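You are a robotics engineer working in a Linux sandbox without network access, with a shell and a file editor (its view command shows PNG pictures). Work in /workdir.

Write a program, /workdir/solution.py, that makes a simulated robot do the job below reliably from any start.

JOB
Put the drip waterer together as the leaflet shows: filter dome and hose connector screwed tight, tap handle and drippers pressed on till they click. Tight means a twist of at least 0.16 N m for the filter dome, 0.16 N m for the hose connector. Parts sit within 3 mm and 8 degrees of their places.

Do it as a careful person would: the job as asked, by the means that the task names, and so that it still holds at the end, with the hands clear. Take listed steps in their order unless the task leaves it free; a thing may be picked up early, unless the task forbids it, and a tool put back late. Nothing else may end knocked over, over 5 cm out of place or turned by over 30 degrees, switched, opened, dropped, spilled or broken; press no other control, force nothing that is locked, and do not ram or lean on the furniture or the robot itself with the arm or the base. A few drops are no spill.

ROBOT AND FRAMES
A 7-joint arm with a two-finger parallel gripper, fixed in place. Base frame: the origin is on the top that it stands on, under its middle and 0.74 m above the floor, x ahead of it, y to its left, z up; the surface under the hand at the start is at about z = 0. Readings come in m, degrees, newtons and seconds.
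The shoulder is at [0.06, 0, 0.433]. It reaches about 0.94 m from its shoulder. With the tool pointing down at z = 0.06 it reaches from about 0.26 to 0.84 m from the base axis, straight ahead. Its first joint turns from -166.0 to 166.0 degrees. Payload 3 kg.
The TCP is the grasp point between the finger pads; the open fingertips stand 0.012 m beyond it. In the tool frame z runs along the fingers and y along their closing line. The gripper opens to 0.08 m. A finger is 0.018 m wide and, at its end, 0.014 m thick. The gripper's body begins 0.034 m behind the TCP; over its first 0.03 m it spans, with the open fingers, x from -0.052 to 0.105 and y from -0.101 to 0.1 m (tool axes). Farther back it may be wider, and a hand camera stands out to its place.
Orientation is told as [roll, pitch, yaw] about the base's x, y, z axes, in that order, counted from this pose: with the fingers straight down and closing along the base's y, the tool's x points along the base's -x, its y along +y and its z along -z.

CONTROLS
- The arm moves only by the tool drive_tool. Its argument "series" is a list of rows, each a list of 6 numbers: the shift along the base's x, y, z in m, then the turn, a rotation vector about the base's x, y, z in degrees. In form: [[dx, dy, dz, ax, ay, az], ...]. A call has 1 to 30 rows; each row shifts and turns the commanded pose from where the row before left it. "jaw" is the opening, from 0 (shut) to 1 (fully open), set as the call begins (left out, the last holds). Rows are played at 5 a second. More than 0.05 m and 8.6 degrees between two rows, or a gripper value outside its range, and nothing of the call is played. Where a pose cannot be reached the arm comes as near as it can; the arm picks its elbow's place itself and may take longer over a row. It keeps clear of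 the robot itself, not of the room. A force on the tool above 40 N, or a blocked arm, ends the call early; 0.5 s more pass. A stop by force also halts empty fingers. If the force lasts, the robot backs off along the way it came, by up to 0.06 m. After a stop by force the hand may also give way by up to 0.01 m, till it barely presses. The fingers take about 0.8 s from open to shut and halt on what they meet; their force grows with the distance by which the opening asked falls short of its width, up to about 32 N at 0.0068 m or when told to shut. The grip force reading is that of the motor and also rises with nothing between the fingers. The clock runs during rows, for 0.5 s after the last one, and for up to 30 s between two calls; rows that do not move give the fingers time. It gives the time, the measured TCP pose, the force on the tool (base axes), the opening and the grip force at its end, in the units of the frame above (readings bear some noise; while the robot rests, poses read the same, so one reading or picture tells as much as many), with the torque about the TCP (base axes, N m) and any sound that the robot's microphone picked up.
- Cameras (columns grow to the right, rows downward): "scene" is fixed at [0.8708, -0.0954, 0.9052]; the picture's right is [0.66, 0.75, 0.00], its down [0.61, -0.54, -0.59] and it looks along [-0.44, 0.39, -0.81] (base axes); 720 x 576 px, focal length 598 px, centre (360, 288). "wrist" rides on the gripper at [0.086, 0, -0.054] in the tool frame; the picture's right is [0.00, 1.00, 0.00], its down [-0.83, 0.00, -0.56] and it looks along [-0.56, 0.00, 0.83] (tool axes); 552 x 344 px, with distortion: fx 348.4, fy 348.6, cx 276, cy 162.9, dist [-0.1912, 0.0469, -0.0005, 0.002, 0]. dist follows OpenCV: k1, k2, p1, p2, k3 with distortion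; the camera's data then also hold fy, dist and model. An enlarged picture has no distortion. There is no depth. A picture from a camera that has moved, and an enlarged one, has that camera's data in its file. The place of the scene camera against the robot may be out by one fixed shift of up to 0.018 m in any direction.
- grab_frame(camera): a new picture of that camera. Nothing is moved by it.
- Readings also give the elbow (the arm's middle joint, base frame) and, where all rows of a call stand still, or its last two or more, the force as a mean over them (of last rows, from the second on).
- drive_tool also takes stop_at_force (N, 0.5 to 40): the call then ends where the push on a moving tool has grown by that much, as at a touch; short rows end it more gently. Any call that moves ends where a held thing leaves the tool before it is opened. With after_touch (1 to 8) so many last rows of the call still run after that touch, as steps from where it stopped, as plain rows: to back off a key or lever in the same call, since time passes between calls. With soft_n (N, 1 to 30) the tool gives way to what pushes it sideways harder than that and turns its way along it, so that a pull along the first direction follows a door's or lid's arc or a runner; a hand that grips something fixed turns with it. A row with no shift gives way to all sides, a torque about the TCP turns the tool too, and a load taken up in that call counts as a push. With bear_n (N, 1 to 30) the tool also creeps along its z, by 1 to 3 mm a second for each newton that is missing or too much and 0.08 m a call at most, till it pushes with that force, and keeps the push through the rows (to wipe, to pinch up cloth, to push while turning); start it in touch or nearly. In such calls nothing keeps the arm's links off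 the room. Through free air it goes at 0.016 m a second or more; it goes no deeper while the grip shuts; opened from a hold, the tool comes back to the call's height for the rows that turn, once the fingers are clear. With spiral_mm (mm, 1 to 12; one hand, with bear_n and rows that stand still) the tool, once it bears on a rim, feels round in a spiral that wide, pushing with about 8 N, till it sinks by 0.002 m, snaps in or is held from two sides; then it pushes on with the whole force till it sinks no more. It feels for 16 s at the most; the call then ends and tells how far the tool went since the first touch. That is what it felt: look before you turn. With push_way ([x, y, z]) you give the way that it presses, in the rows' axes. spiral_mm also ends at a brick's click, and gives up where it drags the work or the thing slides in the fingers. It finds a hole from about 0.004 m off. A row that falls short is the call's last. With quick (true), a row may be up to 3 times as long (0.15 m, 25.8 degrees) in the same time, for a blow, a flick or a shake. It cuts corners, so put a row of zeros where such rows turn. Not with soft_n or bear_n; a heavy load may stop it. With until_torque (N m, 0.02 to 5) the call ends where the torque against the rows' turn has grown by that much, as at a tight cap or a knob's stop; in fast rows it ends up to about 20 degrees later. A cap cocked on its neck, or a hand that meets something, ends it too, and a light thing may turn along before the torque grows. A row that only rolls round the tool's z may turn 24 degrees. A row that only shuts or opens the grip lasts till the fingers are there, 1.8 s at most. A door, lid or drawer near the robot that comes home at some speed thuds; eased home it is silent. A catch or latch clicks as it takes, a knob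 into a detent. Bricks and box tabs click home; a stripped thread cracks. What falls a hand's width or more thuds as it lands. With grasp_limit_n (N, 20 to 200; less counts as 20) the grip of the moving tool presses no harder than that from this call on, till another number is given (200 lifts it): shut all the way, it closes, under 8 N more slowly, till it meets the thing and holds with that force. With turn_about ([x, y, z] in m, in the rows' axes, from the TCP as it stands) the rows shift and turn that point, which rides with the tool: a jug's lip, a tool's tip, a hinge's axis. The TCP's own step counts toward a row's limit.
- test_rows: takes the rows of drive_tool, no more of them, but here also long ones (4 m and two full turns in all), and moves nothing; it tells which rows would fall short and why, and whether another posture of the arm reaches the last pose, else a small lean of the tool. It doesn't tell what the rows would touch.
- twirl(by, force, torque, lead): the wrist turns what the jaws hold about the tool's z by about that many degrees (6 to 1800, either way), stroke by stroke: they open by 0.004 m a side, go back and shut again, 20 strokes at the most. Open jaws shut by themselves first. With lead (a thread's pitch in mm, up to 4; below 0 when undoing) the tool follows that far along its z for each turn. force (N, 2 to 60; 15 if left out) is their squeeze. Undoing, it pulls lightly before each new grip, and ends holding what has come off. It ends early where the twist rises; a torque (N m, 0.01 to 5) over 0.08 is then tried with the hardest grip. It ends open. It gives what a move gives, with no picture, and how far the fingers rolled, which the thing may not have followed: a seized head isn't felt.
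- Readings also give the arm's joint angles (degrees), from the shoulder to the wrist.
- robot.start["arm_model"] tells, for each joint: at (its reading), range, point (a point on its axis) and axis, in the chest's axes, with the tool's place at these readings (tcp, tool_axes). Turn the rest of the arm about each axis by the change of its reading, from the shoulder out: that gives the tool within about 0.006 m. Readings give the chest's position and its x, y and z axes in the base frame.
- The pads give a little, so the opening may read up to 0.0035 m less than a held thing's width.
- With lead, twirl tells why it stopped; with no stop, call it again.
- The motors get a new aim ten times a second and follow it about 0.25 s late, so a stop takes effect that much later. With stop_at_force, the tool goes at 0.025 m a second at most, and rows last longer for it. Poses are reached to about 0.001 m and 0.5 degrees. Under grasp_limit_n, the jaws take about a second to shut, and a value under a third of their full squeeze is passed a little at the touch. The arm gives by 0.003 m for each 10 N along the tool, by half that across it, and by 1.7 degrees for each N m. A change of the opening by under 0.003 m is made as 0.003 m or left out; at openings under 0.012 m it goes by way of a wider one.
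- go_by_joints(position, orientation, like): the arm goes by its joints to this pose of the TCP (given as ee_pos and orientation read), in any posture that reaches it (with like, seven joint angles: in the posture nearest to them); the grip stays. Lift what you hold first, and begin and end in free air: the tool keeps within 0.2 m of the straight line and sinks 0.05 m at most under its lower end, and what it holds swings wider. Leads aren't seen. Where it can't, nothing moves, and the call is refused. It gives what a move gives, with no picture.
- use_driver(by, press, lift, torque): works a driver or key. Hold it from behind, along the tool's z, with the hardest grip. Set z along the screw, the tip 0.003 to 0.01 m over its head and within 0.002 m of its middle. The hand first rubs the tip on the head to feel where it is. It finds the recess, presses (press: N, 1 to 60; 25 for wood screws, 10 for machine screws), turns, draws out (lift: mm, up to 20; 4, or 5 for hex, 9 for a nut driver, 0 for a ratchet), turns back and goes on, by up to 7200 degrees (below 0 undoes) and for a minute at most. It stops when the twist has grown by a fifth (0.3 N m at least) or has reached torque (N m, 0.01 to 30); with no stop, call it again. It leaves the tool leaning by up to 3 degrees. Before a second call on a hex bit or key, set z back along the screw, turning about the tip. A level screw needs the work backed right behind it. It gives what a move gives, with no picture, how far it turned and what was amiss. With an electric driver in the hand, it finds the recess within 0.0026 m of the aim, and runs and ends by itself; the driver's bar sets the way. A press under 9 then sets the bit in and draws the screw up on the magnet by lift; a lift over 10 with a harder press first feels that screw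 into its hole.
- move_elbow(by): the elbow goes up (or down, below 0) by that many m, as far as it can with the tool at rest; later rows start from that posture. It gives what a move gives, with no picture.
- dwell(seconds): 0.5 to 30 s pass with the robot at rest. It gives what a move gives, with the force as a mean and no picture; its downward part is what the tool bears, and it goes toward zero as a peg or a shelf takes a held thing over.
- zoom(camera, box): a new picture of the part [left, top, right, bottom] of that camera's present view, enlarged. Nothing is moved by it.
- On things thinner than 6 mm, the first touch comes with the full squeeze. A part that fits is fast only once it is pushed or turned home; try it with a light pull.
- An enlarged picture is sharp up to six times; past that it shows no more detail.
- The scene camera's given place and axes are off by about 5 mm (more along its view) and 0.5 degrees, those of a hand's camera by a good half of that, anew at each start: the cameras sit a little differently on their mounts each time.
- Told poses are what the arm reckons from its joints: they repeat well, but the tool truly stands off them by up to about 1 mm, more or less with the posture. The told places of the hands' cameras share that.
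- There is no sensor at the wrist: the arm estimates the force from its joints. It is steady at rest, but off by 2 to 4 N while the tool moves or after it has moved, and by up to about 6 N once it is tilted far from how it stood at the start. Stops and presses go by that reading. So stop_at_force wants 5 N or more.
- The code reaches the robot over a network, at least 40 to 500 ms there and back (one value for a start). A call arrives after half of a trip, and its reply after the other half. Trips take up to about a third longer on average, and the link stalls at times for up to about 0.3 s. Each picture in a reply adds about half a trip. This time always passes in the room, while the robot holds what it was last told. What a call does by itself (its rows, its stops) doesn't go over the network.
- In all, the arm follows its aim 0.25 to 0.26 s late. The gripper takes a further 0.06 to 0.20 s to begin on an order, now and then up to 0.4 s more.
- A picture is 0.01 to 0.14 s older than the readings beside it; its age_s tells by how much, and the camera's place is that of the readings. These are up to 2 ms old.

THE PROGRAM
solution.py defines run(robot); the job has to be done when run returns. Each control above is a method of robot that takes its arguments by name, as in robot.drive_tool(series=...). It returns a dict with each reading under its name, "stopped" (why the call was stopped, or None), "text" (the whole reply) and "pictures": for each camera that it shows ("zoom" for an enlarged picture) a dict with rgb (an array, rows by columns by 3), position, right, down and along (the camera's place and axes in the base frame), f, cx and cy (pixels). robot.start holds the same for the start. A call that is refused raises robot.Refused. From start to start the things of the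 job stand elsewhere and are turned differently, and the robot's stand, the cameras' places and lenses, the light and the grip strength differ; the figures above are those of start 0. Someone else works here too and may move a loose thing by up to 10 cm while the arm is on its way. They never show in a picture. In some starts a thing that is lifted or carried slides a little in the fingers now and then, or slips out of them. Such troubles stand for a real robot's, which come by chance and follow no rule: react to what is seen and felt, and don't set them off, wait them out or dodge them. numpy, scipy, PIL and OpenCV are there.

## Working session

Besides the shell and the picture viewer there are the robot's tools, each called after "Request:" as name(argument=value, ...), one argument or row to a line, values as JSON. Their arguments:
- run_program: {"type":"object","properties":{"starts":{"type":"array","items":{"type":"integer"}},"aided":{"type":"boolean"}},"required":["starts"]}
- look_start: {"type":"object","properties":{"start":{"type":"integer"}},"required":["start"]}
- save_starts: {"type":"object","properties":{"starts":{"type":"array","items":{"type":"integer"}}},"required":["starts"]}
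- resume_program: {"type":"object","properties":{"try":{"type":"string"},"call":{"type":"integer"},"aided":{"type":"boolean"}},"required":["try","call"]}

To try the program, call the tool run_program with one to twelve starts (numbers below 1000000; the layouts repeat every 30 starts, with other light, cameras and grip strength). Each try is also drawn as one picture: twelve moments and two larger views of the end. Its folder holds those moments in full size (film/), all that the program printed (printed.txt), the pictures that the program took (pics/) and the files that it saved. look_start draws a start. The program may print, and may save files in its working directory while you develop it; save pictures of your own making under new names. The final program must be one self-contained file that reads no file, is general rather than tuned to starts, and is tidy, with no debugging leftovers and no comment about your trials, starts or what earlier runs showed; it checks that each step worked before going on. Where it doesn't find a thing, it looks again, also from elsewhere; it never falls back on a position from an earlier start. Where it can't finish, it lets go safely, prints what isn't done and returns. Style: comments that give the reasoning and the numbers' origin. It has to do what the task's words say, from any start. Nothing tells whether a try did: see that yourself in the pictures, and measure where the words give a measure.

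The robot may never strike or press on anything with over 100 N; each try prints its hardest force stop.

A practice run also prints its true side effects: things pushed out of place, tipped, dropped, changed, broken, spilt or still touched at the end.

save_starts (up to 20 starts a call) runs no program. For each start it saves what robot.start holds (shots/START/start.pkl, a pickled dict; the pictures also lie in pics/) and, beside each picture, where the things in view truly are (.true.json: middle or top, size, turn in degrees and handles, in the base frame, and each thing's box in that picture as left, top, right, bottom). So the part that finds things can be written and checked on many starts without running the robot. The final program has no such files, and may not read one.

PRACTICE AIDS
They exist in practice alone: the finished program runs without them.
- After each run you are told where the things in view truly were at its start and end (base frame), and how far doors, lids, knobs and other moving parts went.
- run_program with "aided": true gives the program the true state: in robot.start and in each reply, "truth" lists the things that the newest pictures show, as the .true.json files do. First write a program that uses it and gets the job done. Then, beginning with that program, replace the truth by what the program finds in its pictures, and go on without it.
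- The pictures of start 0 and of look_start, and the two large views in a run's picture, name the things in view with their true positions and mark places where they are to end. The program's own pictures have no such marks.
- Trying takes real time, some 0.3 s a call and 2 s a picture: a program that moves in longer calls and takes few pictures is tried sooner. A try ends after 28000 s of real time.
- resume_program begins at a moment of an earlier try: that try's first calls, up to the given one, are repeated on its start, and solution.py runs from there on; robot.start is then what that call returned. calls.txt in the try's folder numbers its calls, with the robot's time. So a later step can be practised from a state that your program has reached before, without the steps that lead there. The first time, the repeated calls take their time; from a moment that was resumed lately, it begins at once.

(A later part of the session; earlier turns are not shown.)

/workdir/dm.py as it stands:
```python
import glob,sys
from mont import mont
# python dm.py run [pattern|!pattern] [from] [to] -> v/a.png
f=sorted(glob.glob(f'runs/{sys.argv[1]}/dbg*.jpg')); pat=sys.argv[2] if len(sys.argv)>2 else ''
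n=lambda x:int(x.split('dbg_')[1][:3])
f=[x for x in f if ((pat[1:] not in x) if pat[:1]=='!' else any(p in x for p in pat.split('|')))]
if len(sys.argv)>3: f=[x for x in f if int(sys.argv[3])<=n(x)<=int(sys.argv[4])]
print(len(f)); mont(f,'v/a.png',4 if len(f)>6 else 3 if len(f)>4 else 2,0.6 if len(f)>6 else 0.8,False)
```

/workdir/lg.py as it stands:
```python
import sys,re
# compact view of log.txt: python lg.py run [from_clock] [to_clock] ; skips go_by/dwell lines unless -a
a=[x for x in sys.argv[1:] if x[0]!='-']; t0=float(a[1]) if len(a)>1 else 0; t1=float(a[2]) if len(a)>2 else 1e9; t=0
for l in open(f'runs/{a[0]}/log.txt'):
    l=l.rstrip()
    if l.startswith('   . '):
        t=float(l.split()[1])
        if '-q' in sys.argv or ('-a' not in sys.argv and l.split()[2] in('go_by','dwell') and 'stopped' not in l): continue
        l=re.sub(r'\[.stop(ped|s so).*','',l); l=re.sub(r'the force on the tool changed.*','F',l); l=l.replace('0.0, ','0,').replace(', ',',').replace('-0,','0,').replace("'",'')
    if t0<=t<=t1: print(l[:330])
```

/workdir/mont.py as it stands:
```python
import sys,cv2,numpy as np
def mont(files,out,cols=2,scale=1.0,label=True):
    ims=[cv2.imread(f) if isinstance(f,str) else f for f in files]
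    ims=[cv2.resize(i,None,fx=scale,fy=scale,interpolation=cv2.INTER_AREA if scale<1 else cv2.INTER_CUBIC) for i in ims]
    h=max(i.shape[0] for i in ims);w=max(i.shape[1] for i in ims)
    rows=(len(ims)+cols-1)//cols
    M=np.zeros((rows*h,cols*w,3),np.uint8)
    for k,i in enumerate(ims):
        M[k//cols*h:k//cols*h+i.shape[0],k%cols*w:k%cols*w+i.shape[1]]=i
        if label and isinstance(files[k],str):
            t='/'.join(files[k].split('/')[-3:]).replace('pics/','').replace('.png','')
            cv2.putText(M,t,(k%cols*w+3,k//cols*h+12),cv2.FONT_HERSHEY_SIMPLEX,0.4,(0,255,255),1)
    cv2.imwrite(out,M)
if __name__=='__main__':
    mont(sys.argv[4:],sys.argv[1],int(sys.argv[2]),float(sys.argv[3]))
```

View /workdir/runs/020_start0/film.png

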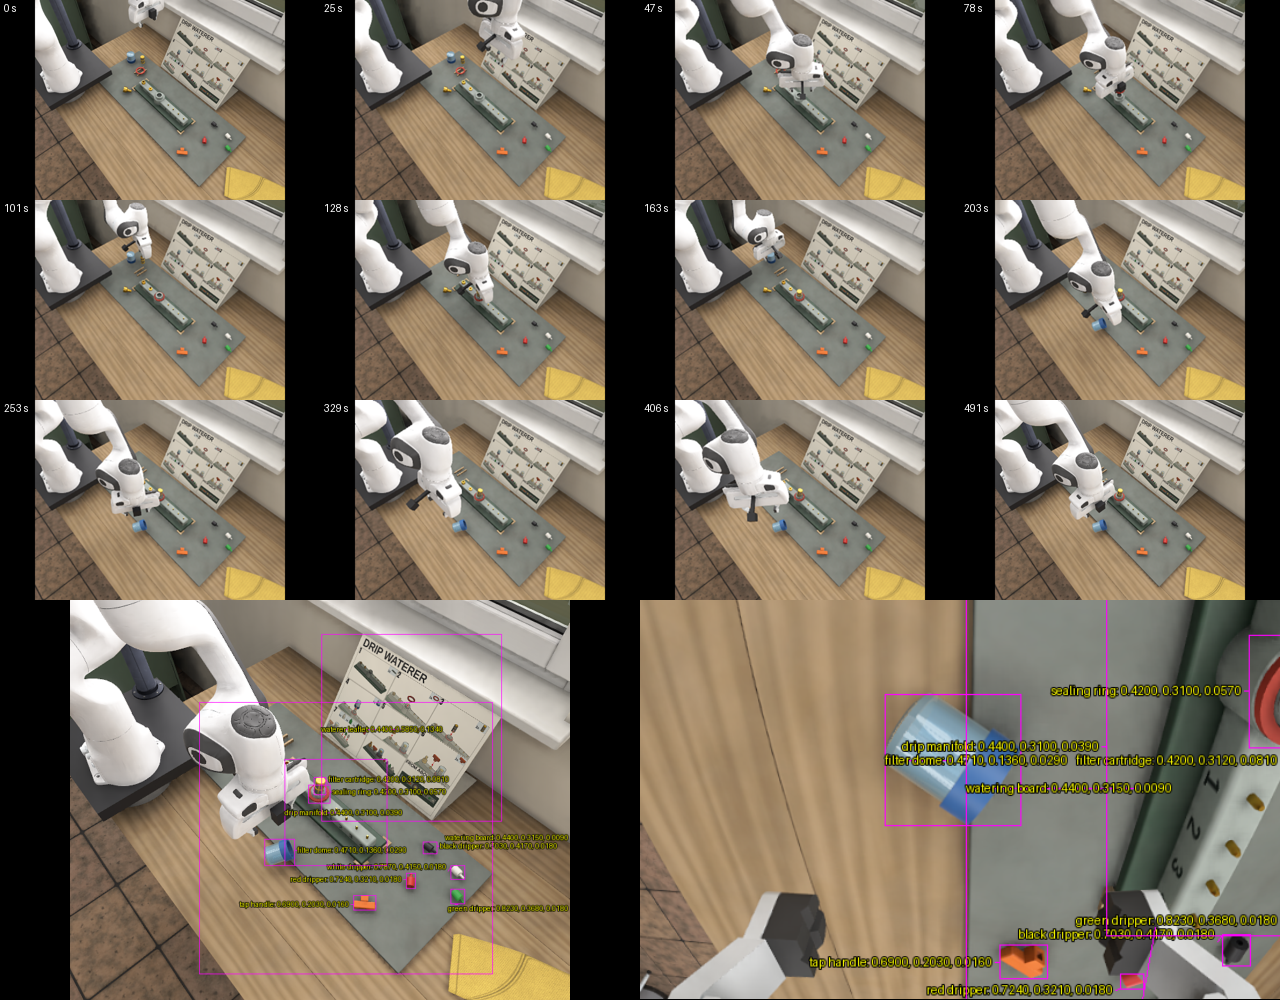

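```bash
cd /workdir && python lg.py 020_start0 117 215 | grep -v guess | cut -c1-260; ls runs/020_start0 | head -80 | tr '\n' ' '; ls -la --time-style=full-iso runs/020_start0/log.txt runs/020_start1/log.txt runs/020_start0/state_hover0.pkl runs/020_start1/state_hover0.pkl
```

```text
in hand filter cartridge 0.67 [0.2, 0.05, 0.0, 0.02, 0.63, 0.05]
seat [-0.43, -0.47, -0.17] [0.04, 0.05, 0.08] 1.0 97
STATE hover1 clock 117.0
   . 118.3 drive [-0.7,-0.7,-10.9,0.6,-0.1,-0.0]  [420.2,308.3,114.2] [-0.1,-2.2,74.7] F [-1.8,0.8,-2.0] T [-0.04,-0.23,-0.06] w 23.7 31.8
   . 121.4 drive [0.2,0.8,-19.4,-0.2,-0.2,-0.0] {stop_at_force: 5} [420.6,309.7,104.6] [-0.5,-2.3,74.8] F [-1.4,1.0,-0.3] T [-0.09,-0.17,0.0] w 23.7 31.7 stopped in row 13: F
touch 9.8
   . 123.6 drive [0,0,0,0,0,0.0] {bear_n: 6,push_way: [0,0,-1]} [420.3,309.9,102.6] [-0.3,-2.0,74.8] F [-0.7,0.5,5.2] T [-0.03,-0.12,-0.01] w 23.7 32.2
bear 7.8
   . 125.8 drive [0,0,0,0,0,0.0] {bear_n: 11,push_way: [0,0,-1]} [420.6,310.4,98.0] [-0.4,-2.1,74.8] F [-1.4,0.2,8.5] T [0.06,-0.17,0.01] w 23.7 31.8
push 11 3.2
   . 128.1 drive [0,0,0,0,0,0.0] {bear_n: 16,push_way: [0,0,-1]} [420.9,310.5,93.1] [-0.3,-1.9,74.8] F [-3.3,-1.9,17.6] T [-0.07,-0.04,-0.02] w 23.7 31.8
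push 16 -1.7
   . 129.5 drive [0,0,0,0,0,0.0] {jaw: 0.3875} [420.9,310.6,93.0] [-0.3,-1.8,74.8] F [-0.5,-1.0,-1.1] T [0.07,-0.16,-0.02] w 30.8 0.0
   . 130.9 drive [-0.6,-0.7,40.9,0.3,-0.1,-0.1]  [419.1,307.8,125.8] [-0.5,-2.3,74.8] F [0.6,0.3,-2.1] T [0.09,0,-0.07] w 30.8 0.1
   . 131.9 drive [1.2,2.1,6.1,-0.2,0.2,-0.1]  [420.4,311.1,132.2] [-0.2,-1.8,74.8] F [0.4,-0.2,-0.7] T [0.02,-0.01,0.05] w 30.8 0.0
   . 133.1 drive [0,0,0,0,0,0.0] {jaw: 0.0} [420.4,311.0,132.1] [-0.2,-1.8,74.8] F [0.4,-0.2,-0.8] T [0.02,-0.01,0.04] w 0.0 25.3
   . 137.6 drive [-0.1,-1.1,-17.2,0.2,-0.2,-0.1] {stop_at_force: 5} [420.6,308.9,115.4] [-0.4,-2.2,74.8] F [-2.2,-0.8,0.9] T [0.04,-0.04,0.04] w 0.0 25.1
   . 139.8 drive [0,0,0,0,0,0.0] {bear_n: 15,push_way: [0,0,-1]} [421.0,310,115.1] [-0.4,-2.2,74.8] F [-6.5,0,15.9] T [-0.16,0.09,-0.04] w 0.0 25.1
press 15 0.2
   . 141.0 drive [-0.6,-0.9,19.7,0,0,0.0]  [419.7,307.6,127.9] [-0.4,-2.2,74.8] F [-0.4,0.7,-1.2] T [-0.14,0.01,0.0] w 0.0 25.2
seated? filter cartridge [0.66, 0.12, -1.44, -0.56, -0.29, -0.5] 0.46 98
seated? filter cartridge [0.68, 0.18, -1.5, -0.58, -0.31, -1.03] 0.43 98
seated? filter cartridge [0.66, 0.39, 12.12, -0.69, -0.31, -1.94] 0.46 86
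   . 145.6 drive [0,0,0,0,0,0.0] {jaw: 1.0} [426.4,279.5,179.6] [0,-5.9,100.0] F [1.0,-0.4,-1.8] T [0.02,0.04,0.07] w 79.6 0.0
seated? filter cartridge [0.11, 0.26, -1.66, -1.07, -0.07, 0.36] 0.61 121
STATE done2 clock 145.6
   . 149.8 drive [0,0,0,0,0,0.0] {jaw: 1.0} [98.2,379.5,140.6] [0.2,0.2,150.0] F [0,0.9,-1.3] T [0,0.06,0.0] w 79.6 0.0
   . 153.3 drive [0,0,0,0,0,0.0] {jaw: 1.0} [97.5,399.2,140.8] [0.1,0,-150.2] F [-0.9,0.1,-2.7] T [0.08,-0.09,0.0] w 79.6 0.1
located filter dome [78.91, 389.5, 36.02] tilt 0.67 heading -5.38
take filter dome x None 0.67 0.28 0
   . 155.4 drive [0,0,0,0,0,0.0] {jaw: 0.75} [97.5,399.2,140.8] [0.1,0,-150.2] F [-1.0,0.1,-2.7] T [0.08,-0.1,0.0] w 59.6 0.1
recheck [0.87, 0.83, 0.68] [0.14, 0.11, -0.52, -0.05, -0.4, -1.42]
   . 160.1 drive [-0.3,-0.2,-32.7,0,-0.3,-1.6]  [79.1,388.8,54.1] [-0.4,-0.3,179.7] F [-2.1,-0.6,-1.4] T [0.11,-0.2,0.02] w 59.6 0.1
   . 162.7 drive [-0.2,0.8,-8.1,-0.4,0,0.0] {stop_at_force: 7} [79.1,389.5,46.0] [0.1,-0.3,179.7] F [0.8,-0.6,-0.3] T [0.07,0.05,-0.1] w 59.6 0.0
pick error [0.21, 0.13, -0.0, -0.12, -0.04, 0.04]
   . 164.5 drive [0,0,0,0,0,0.0] {jaw: 0,grasp_limit_n: 200} [79.1,389.6,46.1] [0.1,-0.3,179.7] F [0.8,-0.4,-0.1] T [0.07,0.04,-0.09] w 45.8 31.9
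   . 165.7 drive [0,0,20,0,0,0.0]  [79.5,390,65.9] [0.1,-0.3,179.7] F [0.1,-1.3,-1.0] T [0.09,-0.02,-0.03] w 45.8 31.4
in hand filter dome 0.95 [0.68, -0.18, -2.08, 0.06, -0.52, -0.41]
in hand filter dome 0.95 [0.15, -0.05, -0.35, -0.4, 0.61, -0.29]
seat [0.0, 0.0, 0.0] [1.0, 1.0, 0.2] 0.0 0
STATE hover2 clock 174.8
   . 176.1 drive [-0.1,-0.1,-11.5,0.3,0.5,0.0]  [419.2,310,145.3] [-0.4,0.1,179.6] F [-1.5,-0.6,-2.2] T [-0.01,-0.19,0.0] w 45.8 32.5
   . 180.5 drive [0.7,-0.1,-34.8,-0.1,0.2,0.0] {stop_at_force: 6} [419.3,310.2,111.2] [-0.4,0.1,179.6] F [-2.7,0.2,-1.3] T [-0.05,-0.27,-0.05] w 45.5 32.4
   . 182.4 drive [0.6,-0.3,-15.2,-0.1,0.2,0.0] {stop_at_force: 5} [419.7,309.9,106.1] [-0.1,0,179.6] F [0,-0.3,-0.2] T [0,0,-0.03] w 45.5 31.8 stopped in row 7: F
touch 10.12
   . 184.6 drive [0,0,0,0,0,0.0] {bear_n: 6,push_way: [0,0,-1]} [419.7,310,106.1] [-0.1,-0.1,179.6] F [-2.2,-1.2,5.0] T [-0.01,-0.11,-0.03] w 45.5 31.8
bear 10.12
   . 189.1 drive [0,0,0,0,0,0.0] {bear_n: 10,push_way: [0,0,-1],spiral_mm: 4} [419.7,310,106.1] [-0.2,-0.1,179.2] F [-0.1,0.4,0.3] T [0.08,0.01,-0.06] w 45.5 31.1 stopped in row 8: it sank and bears again,or is [the tool went since the first touch: [0,0.0001,0
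spiral 10.12
TROUBLE the filter dome does not go on
   . 190.3 drive [0,0,25.0,0,0,0.0] {stop_at_force: 12} [419.6,309.9,106.2] [-0.1,-0.1,179.2] F [-0.7,-0.7,1.7] T [0.12,0,-0.02] w 45.3 31.0 stopped in row 3: F
in hand filter dome 0.91 [-22.05, -0.42, -7.82, 1.73, -37.18, 0.15]
   . 198.2 drive [0,0,-11.8,0,0,0.0]  [470.7,185.8,61.3] [-0.6,-0.1,80.3] F [-1.3,-1.6,5.9] T [-0.08,0.02,-0.01] w 45.3 31.5
   . 199.4 drive [-0.7,-0.3,-9.9,0,0.1,0.0] {stop_at_force: 5} [470.6,185.9,61.3] [-0.5,-0.1,80.3] F [-1.2,0.8,-0.6] T [-0.13,-0.11,-0.01] w 45.3 31.2 stopped in row 3: F
put 16.39 37.2
   . 200.4 drive [0,0,0,0,0,0.0] {jaw: 0.75} [470.5,185.9,61.2] [-0.5,-0.1,80.3] F [-1.3,0.7,-1.3] T [-0.14,-0.1,-0.01] w 60.5 0.1
   . 202.9 drive [-0.4,0,40,0,0,0.0]  [470.4,185.8,101.6] [-0.6,-0.1,80.3] F [-1.9,0.9,-0.6] T [-0.09,-0.28,-0.06] w 60.5 0.1
   . 205.3 drive [0,0,0,0,0,0.0] {jaw: 1.0} [472.1,169.4,141.0] [0.2,0.2,90.0] F [0,1.6,-1.1] T [-0.14,-0.07,0.01] w 80.0 0.1
   . 209.0 drive [0,0,0,0,0,0.0] {jaw: 1.0} [489.2,180.2,140.6] [0.3,0.1,150.2] F [-1.0,1.3,-1.3] T [-0.21,-0.16,-0.17] w 80.0 0.1
located filter dome [471.31, 137.13, 29.4] tilt 107.39 heading -120.85
take filter dome x (0, 0) 31.39 3.78 0
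   . 211.2 drive [0,0,0,0,0,0.0] {jaw: 0.75} [489.1,180.2,140.6] [0.3,0.1,150.1] F [-1.0,1.3,-1.2] T [-0.21,-0.16,-0.17] w 60.0 0.0
calls.txt dbg_001_refine_sealing_ring.jpg dbg_002_refine_sealing_ring.jpg dbg_003_held_sealing_ring.jpg dbg_004_held_sealing_ring.jpg dbg_005_seat.jpg dbg_006_seated_sealing_ring.jpg dbg_007_refine_filter_cartridge.jpg dbg_008_refine_filter_cartridge.jpg dbg_009_refine_filter_cartridge.jpg dbg_010_refine_filter_cartridge.jpg dbg_011_refine_filter_cartridge.jpg dbg_012_refine_filter_cartridge.jpg dbg_013_held_filter_cartridge.jpg dbg_014_held_filter_cartridge.jpg dbg_015_seat.jpg dbg_016_seated_filter_cartridge.jpg dbg_017_seated_filter_cartridge.jpg dbg_018_seated_filter_cartridge.jpg dbg_019_seated_filter_cartridge.jpg dbg_020_refine_filter_dome.jpg dbg_021_refine_filter_dome.jpg dbg_022_refine_filter_dome.jpg dbg_023_refine_filter_dome.jpg dbg_024_refine_filter_dome.jpg dbg_025_refine_filter_dome.jpg dbg_026_held_filter_dome.jpg dbg_027_held_filter_dome.jpg dbg_028_seat.jpg dbg_029_held_filter_dome.jpg dbg_030_refine_filter_dome.jpg dbg_031_refine_filter_dome.jpg dbg_032_refine_filter_dome.jpg dbg_033_refine_filter_dome.jpg dbg_034_refine_filter_dome.jpg dbg_035_refine_filter_dome.jpg dbg_036_refine_filter_dome.jpg dbg_037_refine_filter_dome.jpg dbg_038_refine_filter_dome.jpg dbg_039_refine_filter_dome.jpg dbg_040_refine_filter_dome.jpg dbg_041_refine_filter_dome.jpg dbg_042_refine_filter_dome.jpg dbg_043_refine_filter_dome.jpg dbg_044_refine_filter_dome.jpg dbg_045_refine_filter_dome.jpg dbg_046_refine_filter_dome.jpg dbg_047_refine_filter_dome.jpg dbg_048_refine_filter_dome.jpg dbg_049_refine_filter_dome.jpg dbg_050_refine_filter_dome.jpg dbg_051_refine_filter_dome.jpg dbg_052_refine_filter_dome.jpg dbg_053_refine_filter_dome.jpg dbg_054_refine_filter_dome.jpg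 dbg_055_refine_filter_dome.jpg dbg_056_refine_filter_dome.jpg dbg_057_refine_filter_dome.jpg dbg_058_refine_filter_dome.jpg dbg_059_refine_filter_dome.jpg dbg_060_refine_filter_dome.jpg dbg_061_refine_filter_dome.jpg dbg_062_refine_filter_dome.jpg dbg_063_refine_filter_dome.jpg dbg_064_refine_filter_dome.jpg dbg_065_refine_filter_dome.jpg dbg_066_refine_filter_dome.jpg dbg_067_refine_filter_dome.jpg dbg_068_refine_filter_dome.jpg dbg_069_refine_filter_dome.jpg dbg_070_refine_filter_dome.jpg dbg_071_refine_filter_dome.jpg dbg_072_refine_filter_dome.jpg dbg_073_refine_filter_dome.jpg dbg_074_refine_filter_dome.jpg dbg_075_refine_filter_dome.jpg dbg_076_refine_filter_dome.jpg dbg_077_refine_filter_dome.jpg dbg_078_refine_filter_dome.jpg dbg_079_refine_filter_dome.jpg -rw-r--r-- 1 agent agent  51135 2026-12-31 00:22:41.457386340 +0000 runs/020_start0/log.txt
-rw-r--r-- 1 agent agent   2611 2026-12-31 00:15:33.556495082 +0000 runs/020_start0/state_hover0.pkl
-rw-r--r-- 1 agent agent 102968 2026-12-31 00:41:09.477682468 +0000 runs/020_start1/log.txt
-rw-r--r-- 1 agent agent   2611 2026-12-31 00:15:50.274863610 +0000 runs/020_start1/state_hover0.pkl
```

```bash
cd /workdir && python lg.py 020_start1 -q | grep -v guess | cut -c1-170 | grep -v STATE
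```

```text
manifold score 45.48
manifold score 59.55
   moved: filter cartridge [292.47, 64.68, 32.0] [630.4, 167.37, 24.0] 0.8
calibration [-0.89, 3.2, -0.95, -0.05, -0.44, 0.08] [2.91, 5.44, -0.02, 0.01] 0.25 [0.89, 1.0, 0.98, 1.0, 0.89, 1.0, 0.76, 1.0, 0.96, 0.0, 0.97, 0.0]
located sealing ring [550.83, 28.72, 21.09] tilt 0.27 heading 150.27
take sealing ring x None 0.27 1.64 0
recheck [0.94, 0.96, 1.0] [-0.3, -0.36, 0.02, 0.16, 0.01, 0.25]
pick error [-0.16, 0.3, -0.44, 0.06, 0.08, -0.11]
in hand sealing ring 0.99 [-0.12, 0.63, 0.12, 0.02, -0.06, 0.13]
in hand sealing ring 1.0 [-0.04, -1.02, 0.25, -0.02, 0.2, 1.67]
seat [0.01, 0.21, -0.11] [0.06, 0.06, 0.09] 0.93 81
touch 15.61
seated? sealing ring [-0.37, 0.52, -0.67, 0.18, 0.12, 0.9] 0.98 118
located filter cartridge [628.32, 163.57, 31.0] tilt 0.22 heading -176.53
take filter cartridge x None 0.22 1.08 0
recheck [0.98, 0.96, 0.95] [-0.25, -0.2, 0.31, 0.02, 0.07, -1.07]
pick error [-0.32, 0.21, -0.59, -0.06, -0.06, -0.17]
in hand filter cartridge 0.83 [-0.02, 0.39, -0.25, -0.01, 1.6, 0.08]
in hand filter cartridge 0.91 [-0.19, -0.86, 0.12, 0.15, -0.22, -0.0]
seat [-0.08, 0.08, -0.01] [0.22, 0.09, 0.16] 1.0 72
touch 9.87
bear 8.27
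push 11 6.47
push 16 2.77
press 15 -0.67
seated? filter cartridge [-0.22, 0.13, -1.2, 0.49, 0.16, 0.09] 0.58 118
located filter dome [610.79, 99.31, 36.19] tilt 0.51 heading -172.21
take filter dome x None 0.51 2.11 0
recheck [0.86, 0.84, 0.54] [-0.68, -0.24, -0.71, -0.04, 0.32, 0.28]
pick error [-0.4, -0.22, -0.41, 0.13, -0.12, -0.02]
in hand filter dome 0.97 [-0.04, 0.5, -2.55, -0.25, 0.37, -0.03]
in hand filter dome 0.97 [0.54, -0.99, -0.2, 0.05, 0.55, -0.17]
seat [0.03, -0.41, 0.03] [0.07, 0.07, 0.12] 0.9 53
touch 8.95
bear 8.95
spiral 8.35
twists 1138.49 2.02 [0.66, 0.7, 0.28, 0.04, 0.22, 0.07, 0.12, -0.05]
seated? filter dome [0.94, -0.55, -1.25, 0.06, -0.77, 1.04] 0.84 191
located hose connector [294.73, 62.94, 21.93] tilt 107.28 heading -105.61
take hose connector x (0, 0) 31.28 4.51 0
recheck [0.95, 0.95, 0.67] [-0.06, 0.06, -0.21, 0.37, 1.55, 0.53]
pick error [0.07, -0.52, -0.98, -0.31, 0.11, 0.22]
in hand hose connector 0.66 [-0.13, 0.97, -0.61, -0.18, -3.38, -0.37]
in hand hose connector 0.71 [0.22, -0.12, 0.38, 0.1, -2.35, 0.0]
put 7.29 26.93
located hose connector [491.92, 172.52, 29.57] tilt 1.75 heading 66.52
take hose connector x None 1.75 0.98 0
recheck [0.76, 0.8, 0.71] [-0.02, -0.11, -0.03, -0.05, 0.0, 0.32]
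pick error [-0.36, 0.66, -0.27, 0.12, 0.02, -0.23]
in hand hose connector 0.9 [0.01, 0.84, -0.23, 0.68, -2.72, -0.07]
in hand hose connector 0.76 [-0.07, -0.06, 0.59, -0.16, -0.16, -0.09]
seat [0.64, -0.53, -0.06] [0.05, 0.08, 0.14] 0.97 93
touch 5.14
bear 5.14
twists 1094.49 -0.94 [0.42, 0.56, 0.58, 0.56, 0.44, 0.38, 0.3, 0.18]
seated? hose connector [0.69, -0.11, 0.23, -0.2, -1.5, 2.75] 0.88 115
located tap handle [401.44, 122.38, 15.85] tilt 96.81 heading 18.92
take tap handle x (0, 0) 48.81 4.4 0
recheck [0.99, 1.0, 1.0] [-0.15, -0.11, -0.19, 0.21, 0.06, 0.15]
pick error [-0.55, 0.86, -0.82, -0.08, 0.2, -0.17]
in hand tap handle 1.0 [0.15, 0.74, -0.31, -0.03, -0.16, 0.04]
in hand tap handle 0.95 [-2.78, -0.67, 1.8, -0.14, -0.64, 0.26]
put 8.18 10.4
located tap handle [451.3, 158.38, 22.21] tilt 0.45 heading -158.7
take tap handle y None 9.84 0.61 0
recheck [1.0, 1.0, 1.0] [-0.31, 0.0, -0.09, 0.07, 0.12, -0.03]
pick error [-0.12, -0.94, -0.18, 0.01, 0.03, -0.04]
in hand tap handle 0.98 [-0.56, 0.54, -0.18, 0.23, -0.15, 0.17]
in hand tap handle 1.0 [-0.27, -0.13, 2.22, -0.04, -1.32, -0.13]
seat [0.05, -0.2, 0.01] [0.11, 0.06, 0.19] 0.82 28
in hand tap handle 0.98 [-0.06, 0.11, 0.28, 0.05, -0.08, -0.04]
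seat [0.3, 0.02, -0.02] [0.11, 0.06, 0.19] 0.82 28
touch 1.45
bear 1.15
push 11 0.05 heard: snap
seated? tap handle [-0.44, 0.13, -0.36, 0.1, 0.45, 0.03] 0.98 97
located red dripper [148.61, -308.05, 18.28] tilt 86.36 heading -153.9
take red dripper x (0, 0) 22.36 3.08 0
recheck [0.98, 0.99, 1.0] [0.07, -0.17, 0.12, 0.46, -0.3, -0.17]
pick error [0.58, -0.22, -0.08, 0.01, -0.17, 0.0]
in hand red dripper 0.66 [-0.1, 0.67, 0.02, -0.29, -1.3, -0.2]
in hand red dripper 1.0 [-0.27, -1.18, 0.52, 0.53, 0.0, 0.3]
put 7.5 12.63
located red dripper [214.78, -420.34, 24.7] tilt 0.32 heading -51.34
take red dripper x None 9.68 1.64 0
recheck [1.0, 1.0, 0.99] [-0.26, 0.15, 0.37, -0.06, -0.05, 0.69]
pick error [0.1, 0.51, -0.24, -0.09, 0.06, -0.14]
in hand red dripper 0.9 [-0.12, -0.3, -0.54, -0.05, -2.78, -0.07]
in hand red dripper 1.0 [-0.77, 1.04, 0.4, 0.12, 0.32, -0.01]
seat [-0.24, -0.3, -0.01] [0.04, 0.07, 0.09] 1.0 65
touch 1.82
bear 1.62
push 11 1.52
push 16 1.32
press 15 -0.08 heard: snap
seated? red dripper [0.11, 0.29, -0.2, 0.18, -0.05, -1.6] 0.97 79
located black dripper [74.54, -380.96, 17.45] tilt 86.84 heading -14.08
take black dripper x (0, 0) 34.84 3.72 0
recheck [0.8, 0.82, 0.95] [-0.52, 0.02, 0.14, -0.25, -0.85, -0.13]
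pick error [-0.15, -0.08, -0.23, 0.18, -0.35, -0.03]
in hand black dripper 0.74 [-3.07, 0.25, 1.29, -0.24, 0.26, 0.24]
put 8.06 18.61
located black dripper [66.38, -358.27, 24.7] tilt 0.45 heading 47.8
take black dripper x None 9.56 1.81 0
recheck [0.78, 0.85, 0.72] [-0.27, -0.09, 0.46, 0.14, -0.03, -1.37]
pick error [-0.5, -0.83, 0.06, 0.06, -0.01, 0.17]
in hand black dripper 0.72 [0.19, 0.7, -0.1, 0.05, -2.51, -0.06]
in hand black dripper 0.97 [-1.12, -0.69, 0.38, -0.03, 0.22, 0.0]
seat [0.32, 0.34, -0.01] [0.18, 0.09, 0.17] 1.0 34
touch 1.92
bear 0.12
seated? black dripper [-0.34, -0.16, -0.48, 0.09, 0.66, -1.33] 0.78 78
located green dripper [406.08, -233.56, 18.12] tilt 86.68 heading -106.42
take green dripper z (89, 0) 3.32 2.77 0
recheck [0.98, 0.99, 1.0] [0.05, 0.26, -0.09, 0.02, -0.22, -0.14]
pick error [0.55, 0.2, -0.21, -0.03, -0.09, -0.06]
in hand green dripper 0.97 [-0.24, -0.26, -1.76, -0.95, -0.63, 0.72]
in hand green dripper 0.93 [-0.44, -0.51, 0.14, 0.04, 0.97, -0.01]
put 8.33 89.9
located green dripper [349.72, -253.55, 17.64] tilt 91.33 heading -166.18
take green dripper z (89, 0) 1.33 2.4 0
recheck [0.93, 1.0, 0.99] [-0.12, -0.72, -1.0, 0.19, 5.16, -2.6]
pick error [-0.2, -0.56, -0.27, 0.07, 0.22, -0.22]
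in hand green dripper 1.0 [-0.34, 1.03, 0.39, 0.54, 4.2, -0.52]
in hand green dripper 0.98 [0.94, -0.51, -0.1, -0.0, 1.0, 0.13]
put 8.01 89.51
located green dripper [305.0, -296.36, 18.21] tilt 86.21 heading 70.41
take green dripper x (0, 0) 22.21 3.77 0
recheck [1.0, 1.0, 0.99] [-0.11, -0.46, -0.27, -0.18, 1.0, -0.14]
pick error [-1.19, -0.1, -1.16, -0.3, 0.11, 0.12]
in hand green dripper 0.62 [-0.35, -0.34, -0.31, 0.09, -0.64, -0.08]
in hand green dripper 0.82 [-0.04, -0.02, 0.16, 0.09, -0.65, 0.25]
put 7.51 13.3
located green dripper [261.53, -340.08, 24.42] tilt 0.72 heading -58.07
take green dripper x None 20.72 1.43 0
recheck [0.91, 0.98, 1.0] [-0.23, -0.17, 0.05, -0.14, 0.0, -0.17]
pick error [0.28, 0.16, -0.12, 0.04, 0.1, -0.08]
in hand green dripper 1.0 [-0.04, -0.23, -0.11, -0.02, 0.18, -0.0]
in hand green dripper 1.0 [0.17, -0.52, -0.35, 0.25, 0.13, -0.07]
seat [-0.4, -0.18, -0.02] [0.1, 0.11, 0.2] 1.0 10
touch 1.24
bear -0.26
seated? green dripper [-0.14, 0.0, -0.08, 0.0, 0.42, -3.03] 0.92 66
located white dripper [124.84, -416.3, 19.02] tilt 86.59 heading -10.83
take white dripper x (0, 0) 46.59 2.79 0
recheck [0.98, 0.98, 0.96] [0.44, -0.55, 0.23, -0.1, -0.51, 0.27]
pick error [0.15, 0.78, -0.34, 0.06, 0.13, 0.03]
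in hand white dripper 0.8 [1.12, 0.25, 0.06, 0.09, 2.32, -0.04]
in hand white dripper 0.75 [-0.66, 0.5, -1.04, 0.29, 2.85, -0.44]
put 8.01 15.26
located white dripper [127.41, -413.33, 25.38] tilt 0.32 heading 55.84
take white dripper x None 9.68 1.77 0
recheck [0.98, 1.0, 0.95] [-0.17, -0.43, 0.14, 0.07, -0.17, 0.15]
pick error [0.33, 0.03, 0.58, 0.23, -0.09, 0.08]
in hand white dripper 0.76 [-0.08, 0.88, 0.06, -0.08, -3.52, -0.05]
in hand white dripper 1.0 [-1.26, -0.86, 0.71, 0.14, -2.52, 0.0]
seat [0.27, 0.43, 0.02] [0.16, 0.15, 0.19] 0.95 22
touch 2.12
bear 1.92
push 11 1.52
push 16 0.42 heard: snap
seated? white dripper [-0.49, 0.24, 0.48, -0.19, 0.2, 0.71] 0.92 76
```

```bash
cd /workdir && grep -n "STATE" runs/020_start1/log.txt | tr '\n' ';'; python lg.py 020_start1 150 330 | grep -v guess | cut -c1-215 | sed -n '1,200p' | grep -v "jaw: 0.66" | head -70
```

```text
60:STATE hover0 clock 103.6;68:STATE done1 clock 111.6;99:STATE hover1 clock 148.8;119:STATE done2 clock 176.2;149:STATE hover2 clock 213.0;232:STATE done3 clock 397.3;301:STATE hover3 clock 486.6;381:STATE done4 clock 650.4;450:STATE hover4 clock 732.2;462:STATE done5 clock 747.6;533:STATE hover5 clock 837.9;553:STATE done6 clock 867.6;619:STATE hover6 clock 955.1;629:STATE done7 clock 968.0;766:STATE hover7 clock 1145.5;776:STATE done8 clock 1158.8;840:STATE hover8 clock 1239.8;854:STATE done9 clock 1257.6;   . 150.5 drive [1.3,0.6,-10.8,0.4,-0.1,-0.0]  [346.4,-90.6,114.3] [0.1,-1.3,-90.0] F [-1.0,-1.0,-0.5] T [0.15,-0.11,0.08] w 23.9 32.4
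   . 153.6 drive [0.1,-0.5,-18.9,-0.1,0,0.1] {stop_at_force: 5} [346.9,-91.8,105.3] [0.1,-1.3,-90.0] F [0.2,-2.0,-5.6] T [0.15,-0.26,0.09] w 23.9 32.2 stopped in row 11: F
touch 9.87
   . 156.1 drive [0,0,0,0,0,0.0] {bear_n: 6,push_way: [0,0,-1]} [346.9,-91.3,103.7] [0.2,-1.5,-90.0] F [-1.0,-4.2,6.4] T [0.08,-0.06,0.17] w 23.9 32.0
bear 8.27
   . 158.5 drive [0,0,0,0,0,0.0] {bear_n: 11,push_way: [0,0,-1]} [346.6,-91.2,101.9] [0.2,-1.5,-90.1] F [-0.1,-4.4,8.5] T [0.05,-0.03,0.19] w 23.9 31.2
push 11 6.47
   . 160.9 drive [0,0,0,0,0,0.0] {bear_n: 16,push_way: [0,0,-1]} [346.7,-91.2,98.2] [0.3,-1.5,-90.0] F [-1.7,-4.0,12.9] T [0.08,0,0.1] w 23.9 32.0
push 16 2.77
   . 162.8 drive [0,0,0,0,0,0.0] {jaw: 0.3875} [346.7,-91.1,98.1] [0.3,-1.5,-90.0] F [-0.9,-1.1,-0.8] T [0.13,-0.05,0.09] w 30.9 0.1
   . 164.4 drive [-0.5,-0.5,35.9,0.1,0.2,0.1]  [346.1,-91.2,130.7] [0,-1.4,-89.7] F [-1.2,-0.5,-0.3] T [0.11,-0.16,-0.09] w 30.9 0.1
   . 165.7 drive [0.1,-0.4,1.3,0,-0.1,-0.2]  [345.9,-91.3,131.7] [0,-1.5,-89.6] F [-0.3,-0.4,-1.0] T [0.09,-0.06,-0.11] w 30.9 0.1
   . 167.1 drive [0,0,0,0,0,0.0] {jaw: 0.0} [346.0,-91.4,131.7] [0.1,-1.5,-90.0] F [-0.4,0,-1.4] T [0.05,-0.03,-0.15] w 0.0 24.7
   . 170.9 drive [0.2,-0.2,-16.7,0.1,0,0.1] {stop_at_force: 5} [346.0,-91.7,119.1] [0,-1.4,-90.0] F [-1.9,-0.9,0.0] T [0.11,-0.23,0.0] w 0.0 24.8 stopped in row 15: F
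   . 173.5 drive [0,0,0,0,0,0.0] {bear_n: 15,push_way: [0,0,-1]} [345.7,-92.3,114.3] [0.2,-1.4,-90.0] F [-1.2,0.8,12.0] T [0.2,-0.15,0.1] w 0.0 25.4
press 15 -0.67
   . 174.9 drive [0.8,1.2,21.1,0,0,0.0]  [347.2,-90.6,132.6] [0,-1.5,-90.0] F [-2.1,0.4,-1.8] T [0.03,-0.25,0.02] w 0.0 24.9
seated? filter cartridge [-0.22, 0.13, -1.2, 0.49, 0.16, 0.09] 0.58 118
STATE done2 clock 176.2
   . 182.0 drive [0,0,0,0,0,0.0] {jaw: 1.0} [592.4,109.4,139.5] [0,0.2,-29.8] F [-0.9,0,-0.3] T [0.07,-0.15,0.12] w 79.8 0.0
   . 186.5 drive [0,0,0,0,0,0.0] {jaw: 1.0} [592.7,90.2,139.8] [0.1,0.2,30.2] F [-1.1,-1.2,-0.5] T [0.2,0,0.05] w 79.8 0.2
located filter dome [610.79, 99.31, 36.19] tilt 0.51 heading -172.21
take filter dome x None 0.51 2.11 0
   . 192.8 drive [0,0,0,0,0,0.0] {jaw: 0.75} [592.7,90.2,139.7] [0.1,0.2,30.2] F [-1.1,-1.2,-0.5] T [0.21,0,0.06] w 59.8 0.0
recheck [0.86, 0.84, 0.54] [-0.68, -0.24, -0.71, -0.04, 0.32, 0.28]
   . 198.3 drive [0.2,0.2,-32.4,0,0.2,0.5]  [610.4,99.5,54.1] [-0.2,-0.3,31.2] F [-1.2,-0.2,-0.6] T [0.11,-0.2,0.02] w 59.8 0.0
   . 201.1 drive [-0.2,-0.4,-8.1,0,0.2,-0.0] {stop_at_force: 7} [610.7,99.1,46.4] [-0.2,-0.3,31.2] F [-0.8,-0.1,-0.3] T [-0.02,-0.12,0.09] w 59.8 0.2
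pick error [-0.4, -0.22, -0.41, 0.13, -0.12, -0.02]
   . 202.8 drive [0,0,0,0,0,0.0] {jaw: 0,grasp_limit_n: 200} [610.6,99.0,46.3] [-0.2,-0.3,31.2] F [-0.6,-0.2,-0.5] T [-0.02,-0.08,0.1] w 46.0 31.8
   . 204.2 drive [0,0,20,0,0,0.0]  [609.8,99.5,66.2] [-0.2,-0.3,31.2] F [-0.9,-0.9,-1.6] T [0.3,-0.16,-0.03] w 46.0 32.4
in hand filter dome 0.97 [-0.04, 0.5, -2.55, -0.25, 0.37, -0.03]
in hand filter dome 0.97 [0.54, -0.99, -0.2, 0.05, 0.55, -0.17]
seat [0.03, -0.41, 0.03] [0.07, 0.07, 0.12] 0.9 53
STATE hover2 clock 213.0
   . 214.8 drive [0.7,0.8,-11.2,-0.5,-0.3,-0.0]  [346.4,-91.4,145.7] [-0.1,-1.2,-59.9] F [-1.1,0.2,-1.3] T [0.18,-0.22,0.04] w 46.0 32.4
   . 219.4 drive [0.2,-0.2,-35.0,0.1,0.2,-0.0] {stop_at_force: 6} [346.6,-91.5,111.1] [-0.5,-0.9,-60.0] F [0.1,-0.4,-2.0] T [0.2,-0.14,0.07] w 46.0 32.2
   . 221.8 drive [0,-0.1,-14.9,0,-0.3,0.1] {stop_at_force: 5} [346.1,-91.5,105.1] [-0.4,-0.8,-59.9] F [0.2,-1.7,-7.2] T [0.23,0.01,0.14] w 46.0 31.8 stopped in row 8: F
touch 8.95
   . 224.2 drive [0,0,0,0,0,0.0] {bear_n: 6,push_way: [0,0,-1]} [346.1,-91.6,105.1] [-0.4,-0.9,-60.0] F [-0.8,-0.6,1.3] T [0.24,-0.1,0.16] w 46.0 32.5
bear 8.95
   . 235.1 drive [0,0,0,0,0,0.0] {bear_n: 10,push_way: [0,0,-1],spiral_mm: 4} [345.8,-90.8,104.5] [-0.7,-0.1,-56.1] F [-1.1,1.4,2.8] T [0.07,-0.12,0.04] w 46.0 32.2 stopped in row 8: it sank and bears again,or is [t
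spiral 8.35
   . 239.8 drive [0.9,-0.8,0,0,0,-90.0] {bear_n: 5,push_way: [0,0,-1],until_torque: 0.25} [346.8,-90.7,103.5] [-0.2,-0.1,-146.1] F [0.3,2.2,-3.6] T [0.04,-0.29,-0.01] w 46.0 31.6
   . 243.3 drive [0,0,0,0,0,90.0]  [347.0,-91.9,102.0] [-0.4,-0.4,-55.8] F [0.2,-0.6,-1.9] T [0.15,0.07,0.03] w 52.8 0.0
   . 244.5 drive [-1.1,0.3,2.0,0.6,-0.1,-4.1]  [345.5,-91.1,104.4] [0.1,0.1,-60.0] F [0.1,-0.4,-1.9] T [0.15,-0.05,-0.05] w 52.8 0.1
   . 245.9 drive [0,0,0,0,0,0.0] {jaw: 0,grasp_limit_n: 20} [346.6,-90.8,104.2] [0.3,0.1,-60.3] F [1.9,3.1,4.4] T [0.17,0.27,0.01] w 45.5 19.3
   . 251.0 drive [0.1,-1.6,0,0,0,-90.0] {bear_n: 5,push_way: [0,0,-1],until_torque: 0.25} [346.5,-91.0,103.7] [0.1,0.4,-150.0] F [1.4,4.5,-0.3] T [-0.15,-0.42,0.09] w 45.5 18.6
   . 254.5 drive [0,0,0,0,0,89.7]  [346.0,-93.5,102.3] [0.1,0.3,-60.2] F [-1.5,-0.4,-0.6] T [0.13,-0.17,0.02] w 52.5 0.1
   . 255.7 drive [-0.1,1.9,1.2,-0.3,-0.1,0.3]  [345.3,-91.4,103.2] [-0.3,-0.1,-60.1] F [-1.1,0.4,-0.4] T [0.01,-0.19,-0.01] w 52.5 0.0
   . 257.3 drive [0,0,0,0,0,0.0] {jaw: 0,grasp_limit_n: 20} [346.4,-90.7,103.3] [-0.1,-0.1,-60.0] F [1.4,2.8,4.2] T [0.23,-0.23,-0.03] w 45.5 19.0
   . 263.1 drive [0.4,-1.5,0,0,0,-90.0] {bear_n: 5,push_way: [0,0,-1],until_torque: 0.25} [346.7,-91.0,102.2] [0.1,0.2,-149.9] F [-3.5,7.8,10.5] T [0.4,-0.13,-0.07] w 45.5 19.3
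   . 266.6 drive [0,0,0,0,0,89.9]  [346.8,-93.1,101.4] [-0.1,-0.3,-59.8] F [-0.8,-0.8,-0.8] T [0.06,-0.17,-0.01] w 52.5 0.1
   . 267.9 drive [-0.9,1.5,1.6,0.3,0.1,-0.1]  [345.0,-91.2,102.7] [0.2,0.1,-60.3] F [0.4,-0.9,-0.5] T [0.22,-0.04,-0.04] w 52.5 0.1
   . 269.3 drive [0,0,0,0,0,0.0] {jaw: 0,grasp_limit_n: 20} [346.0,-90.6,102.9] [0.3,0.1,-60.1] F [2.6,1.1,-0.7] T [0.2,-0.33,-0.1] w 45.5 19.2
   . 274.7 drive [0.9,-1.2,0,0,0,-90.0] {bear_n: 5,push_way: [0,0,-1],until_torque: 0.25} [347.0,-91.1,101.7] [0,0.6,-150.0] F [1.3,5.0,5.9] T [0.33,0.21,-0.02] w 45.5 19.2
   . 278.2 drive [0,0,0,0,0,89.9]  [346.3,-93.2,101.0] [0.2,0.3,-60.1] F [0.2,-0.8,-0.6] T [0.17,-0.06,-0.02] w 53.3 0.1
   . 279.4 drive [-0.4,1.6,1.5,-0.4,0,0.2]  [345.4,-91.5,101.9] [-0.1,-0.1,-60.5] F [-0.1,-2.3,-1.3] T [0.35,-0.14,-0.04] w 53.3 0.1
   . 281.0 drive [0,0,0,0,0,0.0] {jaw: 0,grasp_limit_n: 20} [346.2,-91.0,101.6] [-0.1,-0.1,-60.3] F [1.2,-0.5,-0.6] T [0.06,-0.07,-0.09] w 45.2 19.5
   . 286.9 drive [0.3,-1.0,0,0,0,-90.0] {bear_n: 5,push_way: [0,0,-1],until_torque: 0.25} [346.7,-91.2,101.0] [-0.1,0.2,-150.3] F [0.6,3.1,0.7] T [0,-0.19,0.07] w 45.2 19.0
   . 290.8 drive [0,0,0,0,0,90.0]  [346.5,-92.8,99.2] [0,-0.1,-59.8] F [-0.5,-0.8,-1.5] T [0.18,-0.24,-0.04] w 53.3 0.0
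   . 292.1 drive [-0.6,1.2,2.8,0.1,0.1,-0.1]  [345.7,-91.3,102.3] [0,-0.2,-60.2] F [0.9,-1.2,-0.6] T [0.25,-0.12,-0.09] w 53.3 0.1
   . 293.5 drive [0,0,0,0,0,0.0] {jaw: 0,grasp_limit_n: 20} [346.2,-91.0,102.2] [0,-0.2,-60.1] F [4.8,0.3,-1.5] T [0.17,-0.2,-0.09] w 45.2 19.3
   . 298.4 drive [0.3,-1.0,0,0,0,-90.0] {bear_n: 5,push_way: [0,0,-1],until_torque: 0.25} [347.1,-91.2,101.4] [-0.2,0.1,-150.3] F [4.6,2.5,-0.6] T [0,-0.31,-0.1] w 45.2 18.9
   . 301.8 drive [0,0,0,0,0,90.2]  [345.7,-92.7,100.8] [-0.1,-0.2,-59.8] F [-1.3,-0.7,-1.7] T [0.15,-0.22,0.17] w 53.3 0.0
   . 303.1 drive [0.2,1.1,0.7,0.2,0,-0.1]  [345.9,-91.5,101.0] [-0.1,-0.2,-60.2] F [-1.0,0,-1.6] T [0.04,-0.26,0.05] w 53.3 0.0
   . 304.5 drive [0,0,0,0,0,0.0] {jaw: 0,grasp_limit_n: 20} [346.4,-91.4,100.9] [0.3,0.2,-60.3] F [-2.5,2.0,3.6] T [0.04,-0.09,0.02] w 45.2 18.9
   . 310.7 drive [-0.3,-0.8,0,0,0,-90.0] {bear_n: 5,push_way: [0,0,-1],until_torque: 0.25} [346.4,-91.7,99.9] [0,0.4,-150.3] F [3.6,-1.1,1.5] T [0.21,0.1,-0.01] w 45.0 18.6
   . 314.6 drive [0,0,0,0,0,90.0]  [346.0,-91.7,99.4] [0.2,0.2,-59.8] F [-0.5,-2.3,-0.8] T [0.28,-0.15,-0.07] w 53.0 0.1
   . 315.9 drive [-0.1,0.1,1.6,-0.3,0.1,-0.1]  [346.0,-91.7,100.1] [-0.2,-0.2,-60.2] F [-0.2,-2.4,-1.5] T [0.35,-0.07,-0.03] w 53.0 0.0
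   . 317.5 drive [0,0,0,0,0,0.0] {jaw: 0,grasp_limit_n: 20} [346.3,-91.5,100.1] [-0.1,-0.2,-60.2] F [0.5,-1.3,-1.5] T [0.15,-0.19,0.03] w 45.0 19.6
```

```bash
cd /workdir && grep -n "189.1\|190.3" runs/020_start0/log.txt | cut -c1-600; python lg.py 020_start0 190 198 -a | cut -c1-220; python dm.py 020_start0 'seated_filter_cart|held_filter_dome|028_seat'
```

```text
159:   . 189.1 drive [0.0, 0.0, 0.0, 0.0, 0.0, 0.0] {'bear_n': 10, 'push_way': [0, 0, -1], 'spiral_mm': 4} [419.7, 310.0, 106.1] [-0.2, -0.1, 179.2] F [-0.1, 0.4, 0.3] T [0.08, 0.01, -0.06] w 45.5 31.1 stopped in row 8: it sank and bears again, or is ['the tool went since the first touch: [0.0, 0.0001, 0.0]']
162:   . 190.3 drive [0.0, 0.0, 25.0, 0.0, 0.0, 0.0] {'stop_at_force': 12} [419.6, 309.9, 106.2] [-0.1, -0.1, 179.2] F [-0.7, -0.7, 1.7] T [0.12, 0.0, -0.02] w 45.3 31.0 stopped in row 3: the force on the tool changed  
   . 190.3 drive [0,0,25.0,0,0,0.0] {stop_at_force: 12} [419.6,309.9,106.2] [-0.1,-0.1,179.2] F [-0.7,-0.7,1.7] T [0.12,0,-0.02] w 45.3 31.0 stopped in row 3: F
   . 192.5 go_by dq 3.6  [479.6,512.2,322.2] [-30.4,19.6,171.6] F [-0.7,2.4,-0.3] T [-0.23,-0.17,-0.2] w 45.5 31.6
   . 195.5 go_by dq 1.4  [469.9,185.4,70.7] [-0.5,-0.1,80.2] F [-0.4,0.7,-1.7] T [-0.05,-0.03,0.01] w 45.5 32.1
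   . 196.6 dwell  {seconds: 0.5} [470,185.5,70.7] [-0.5,-0.1,80.3] F [-0.4,0.7,-1.7] T [-0.05,-0.03,0.01] w 45.5 31.2
in hand filter dome 0.91 [-22.05, -0.42, -7.82, 1.73, -37.18, 0.15]
8
```

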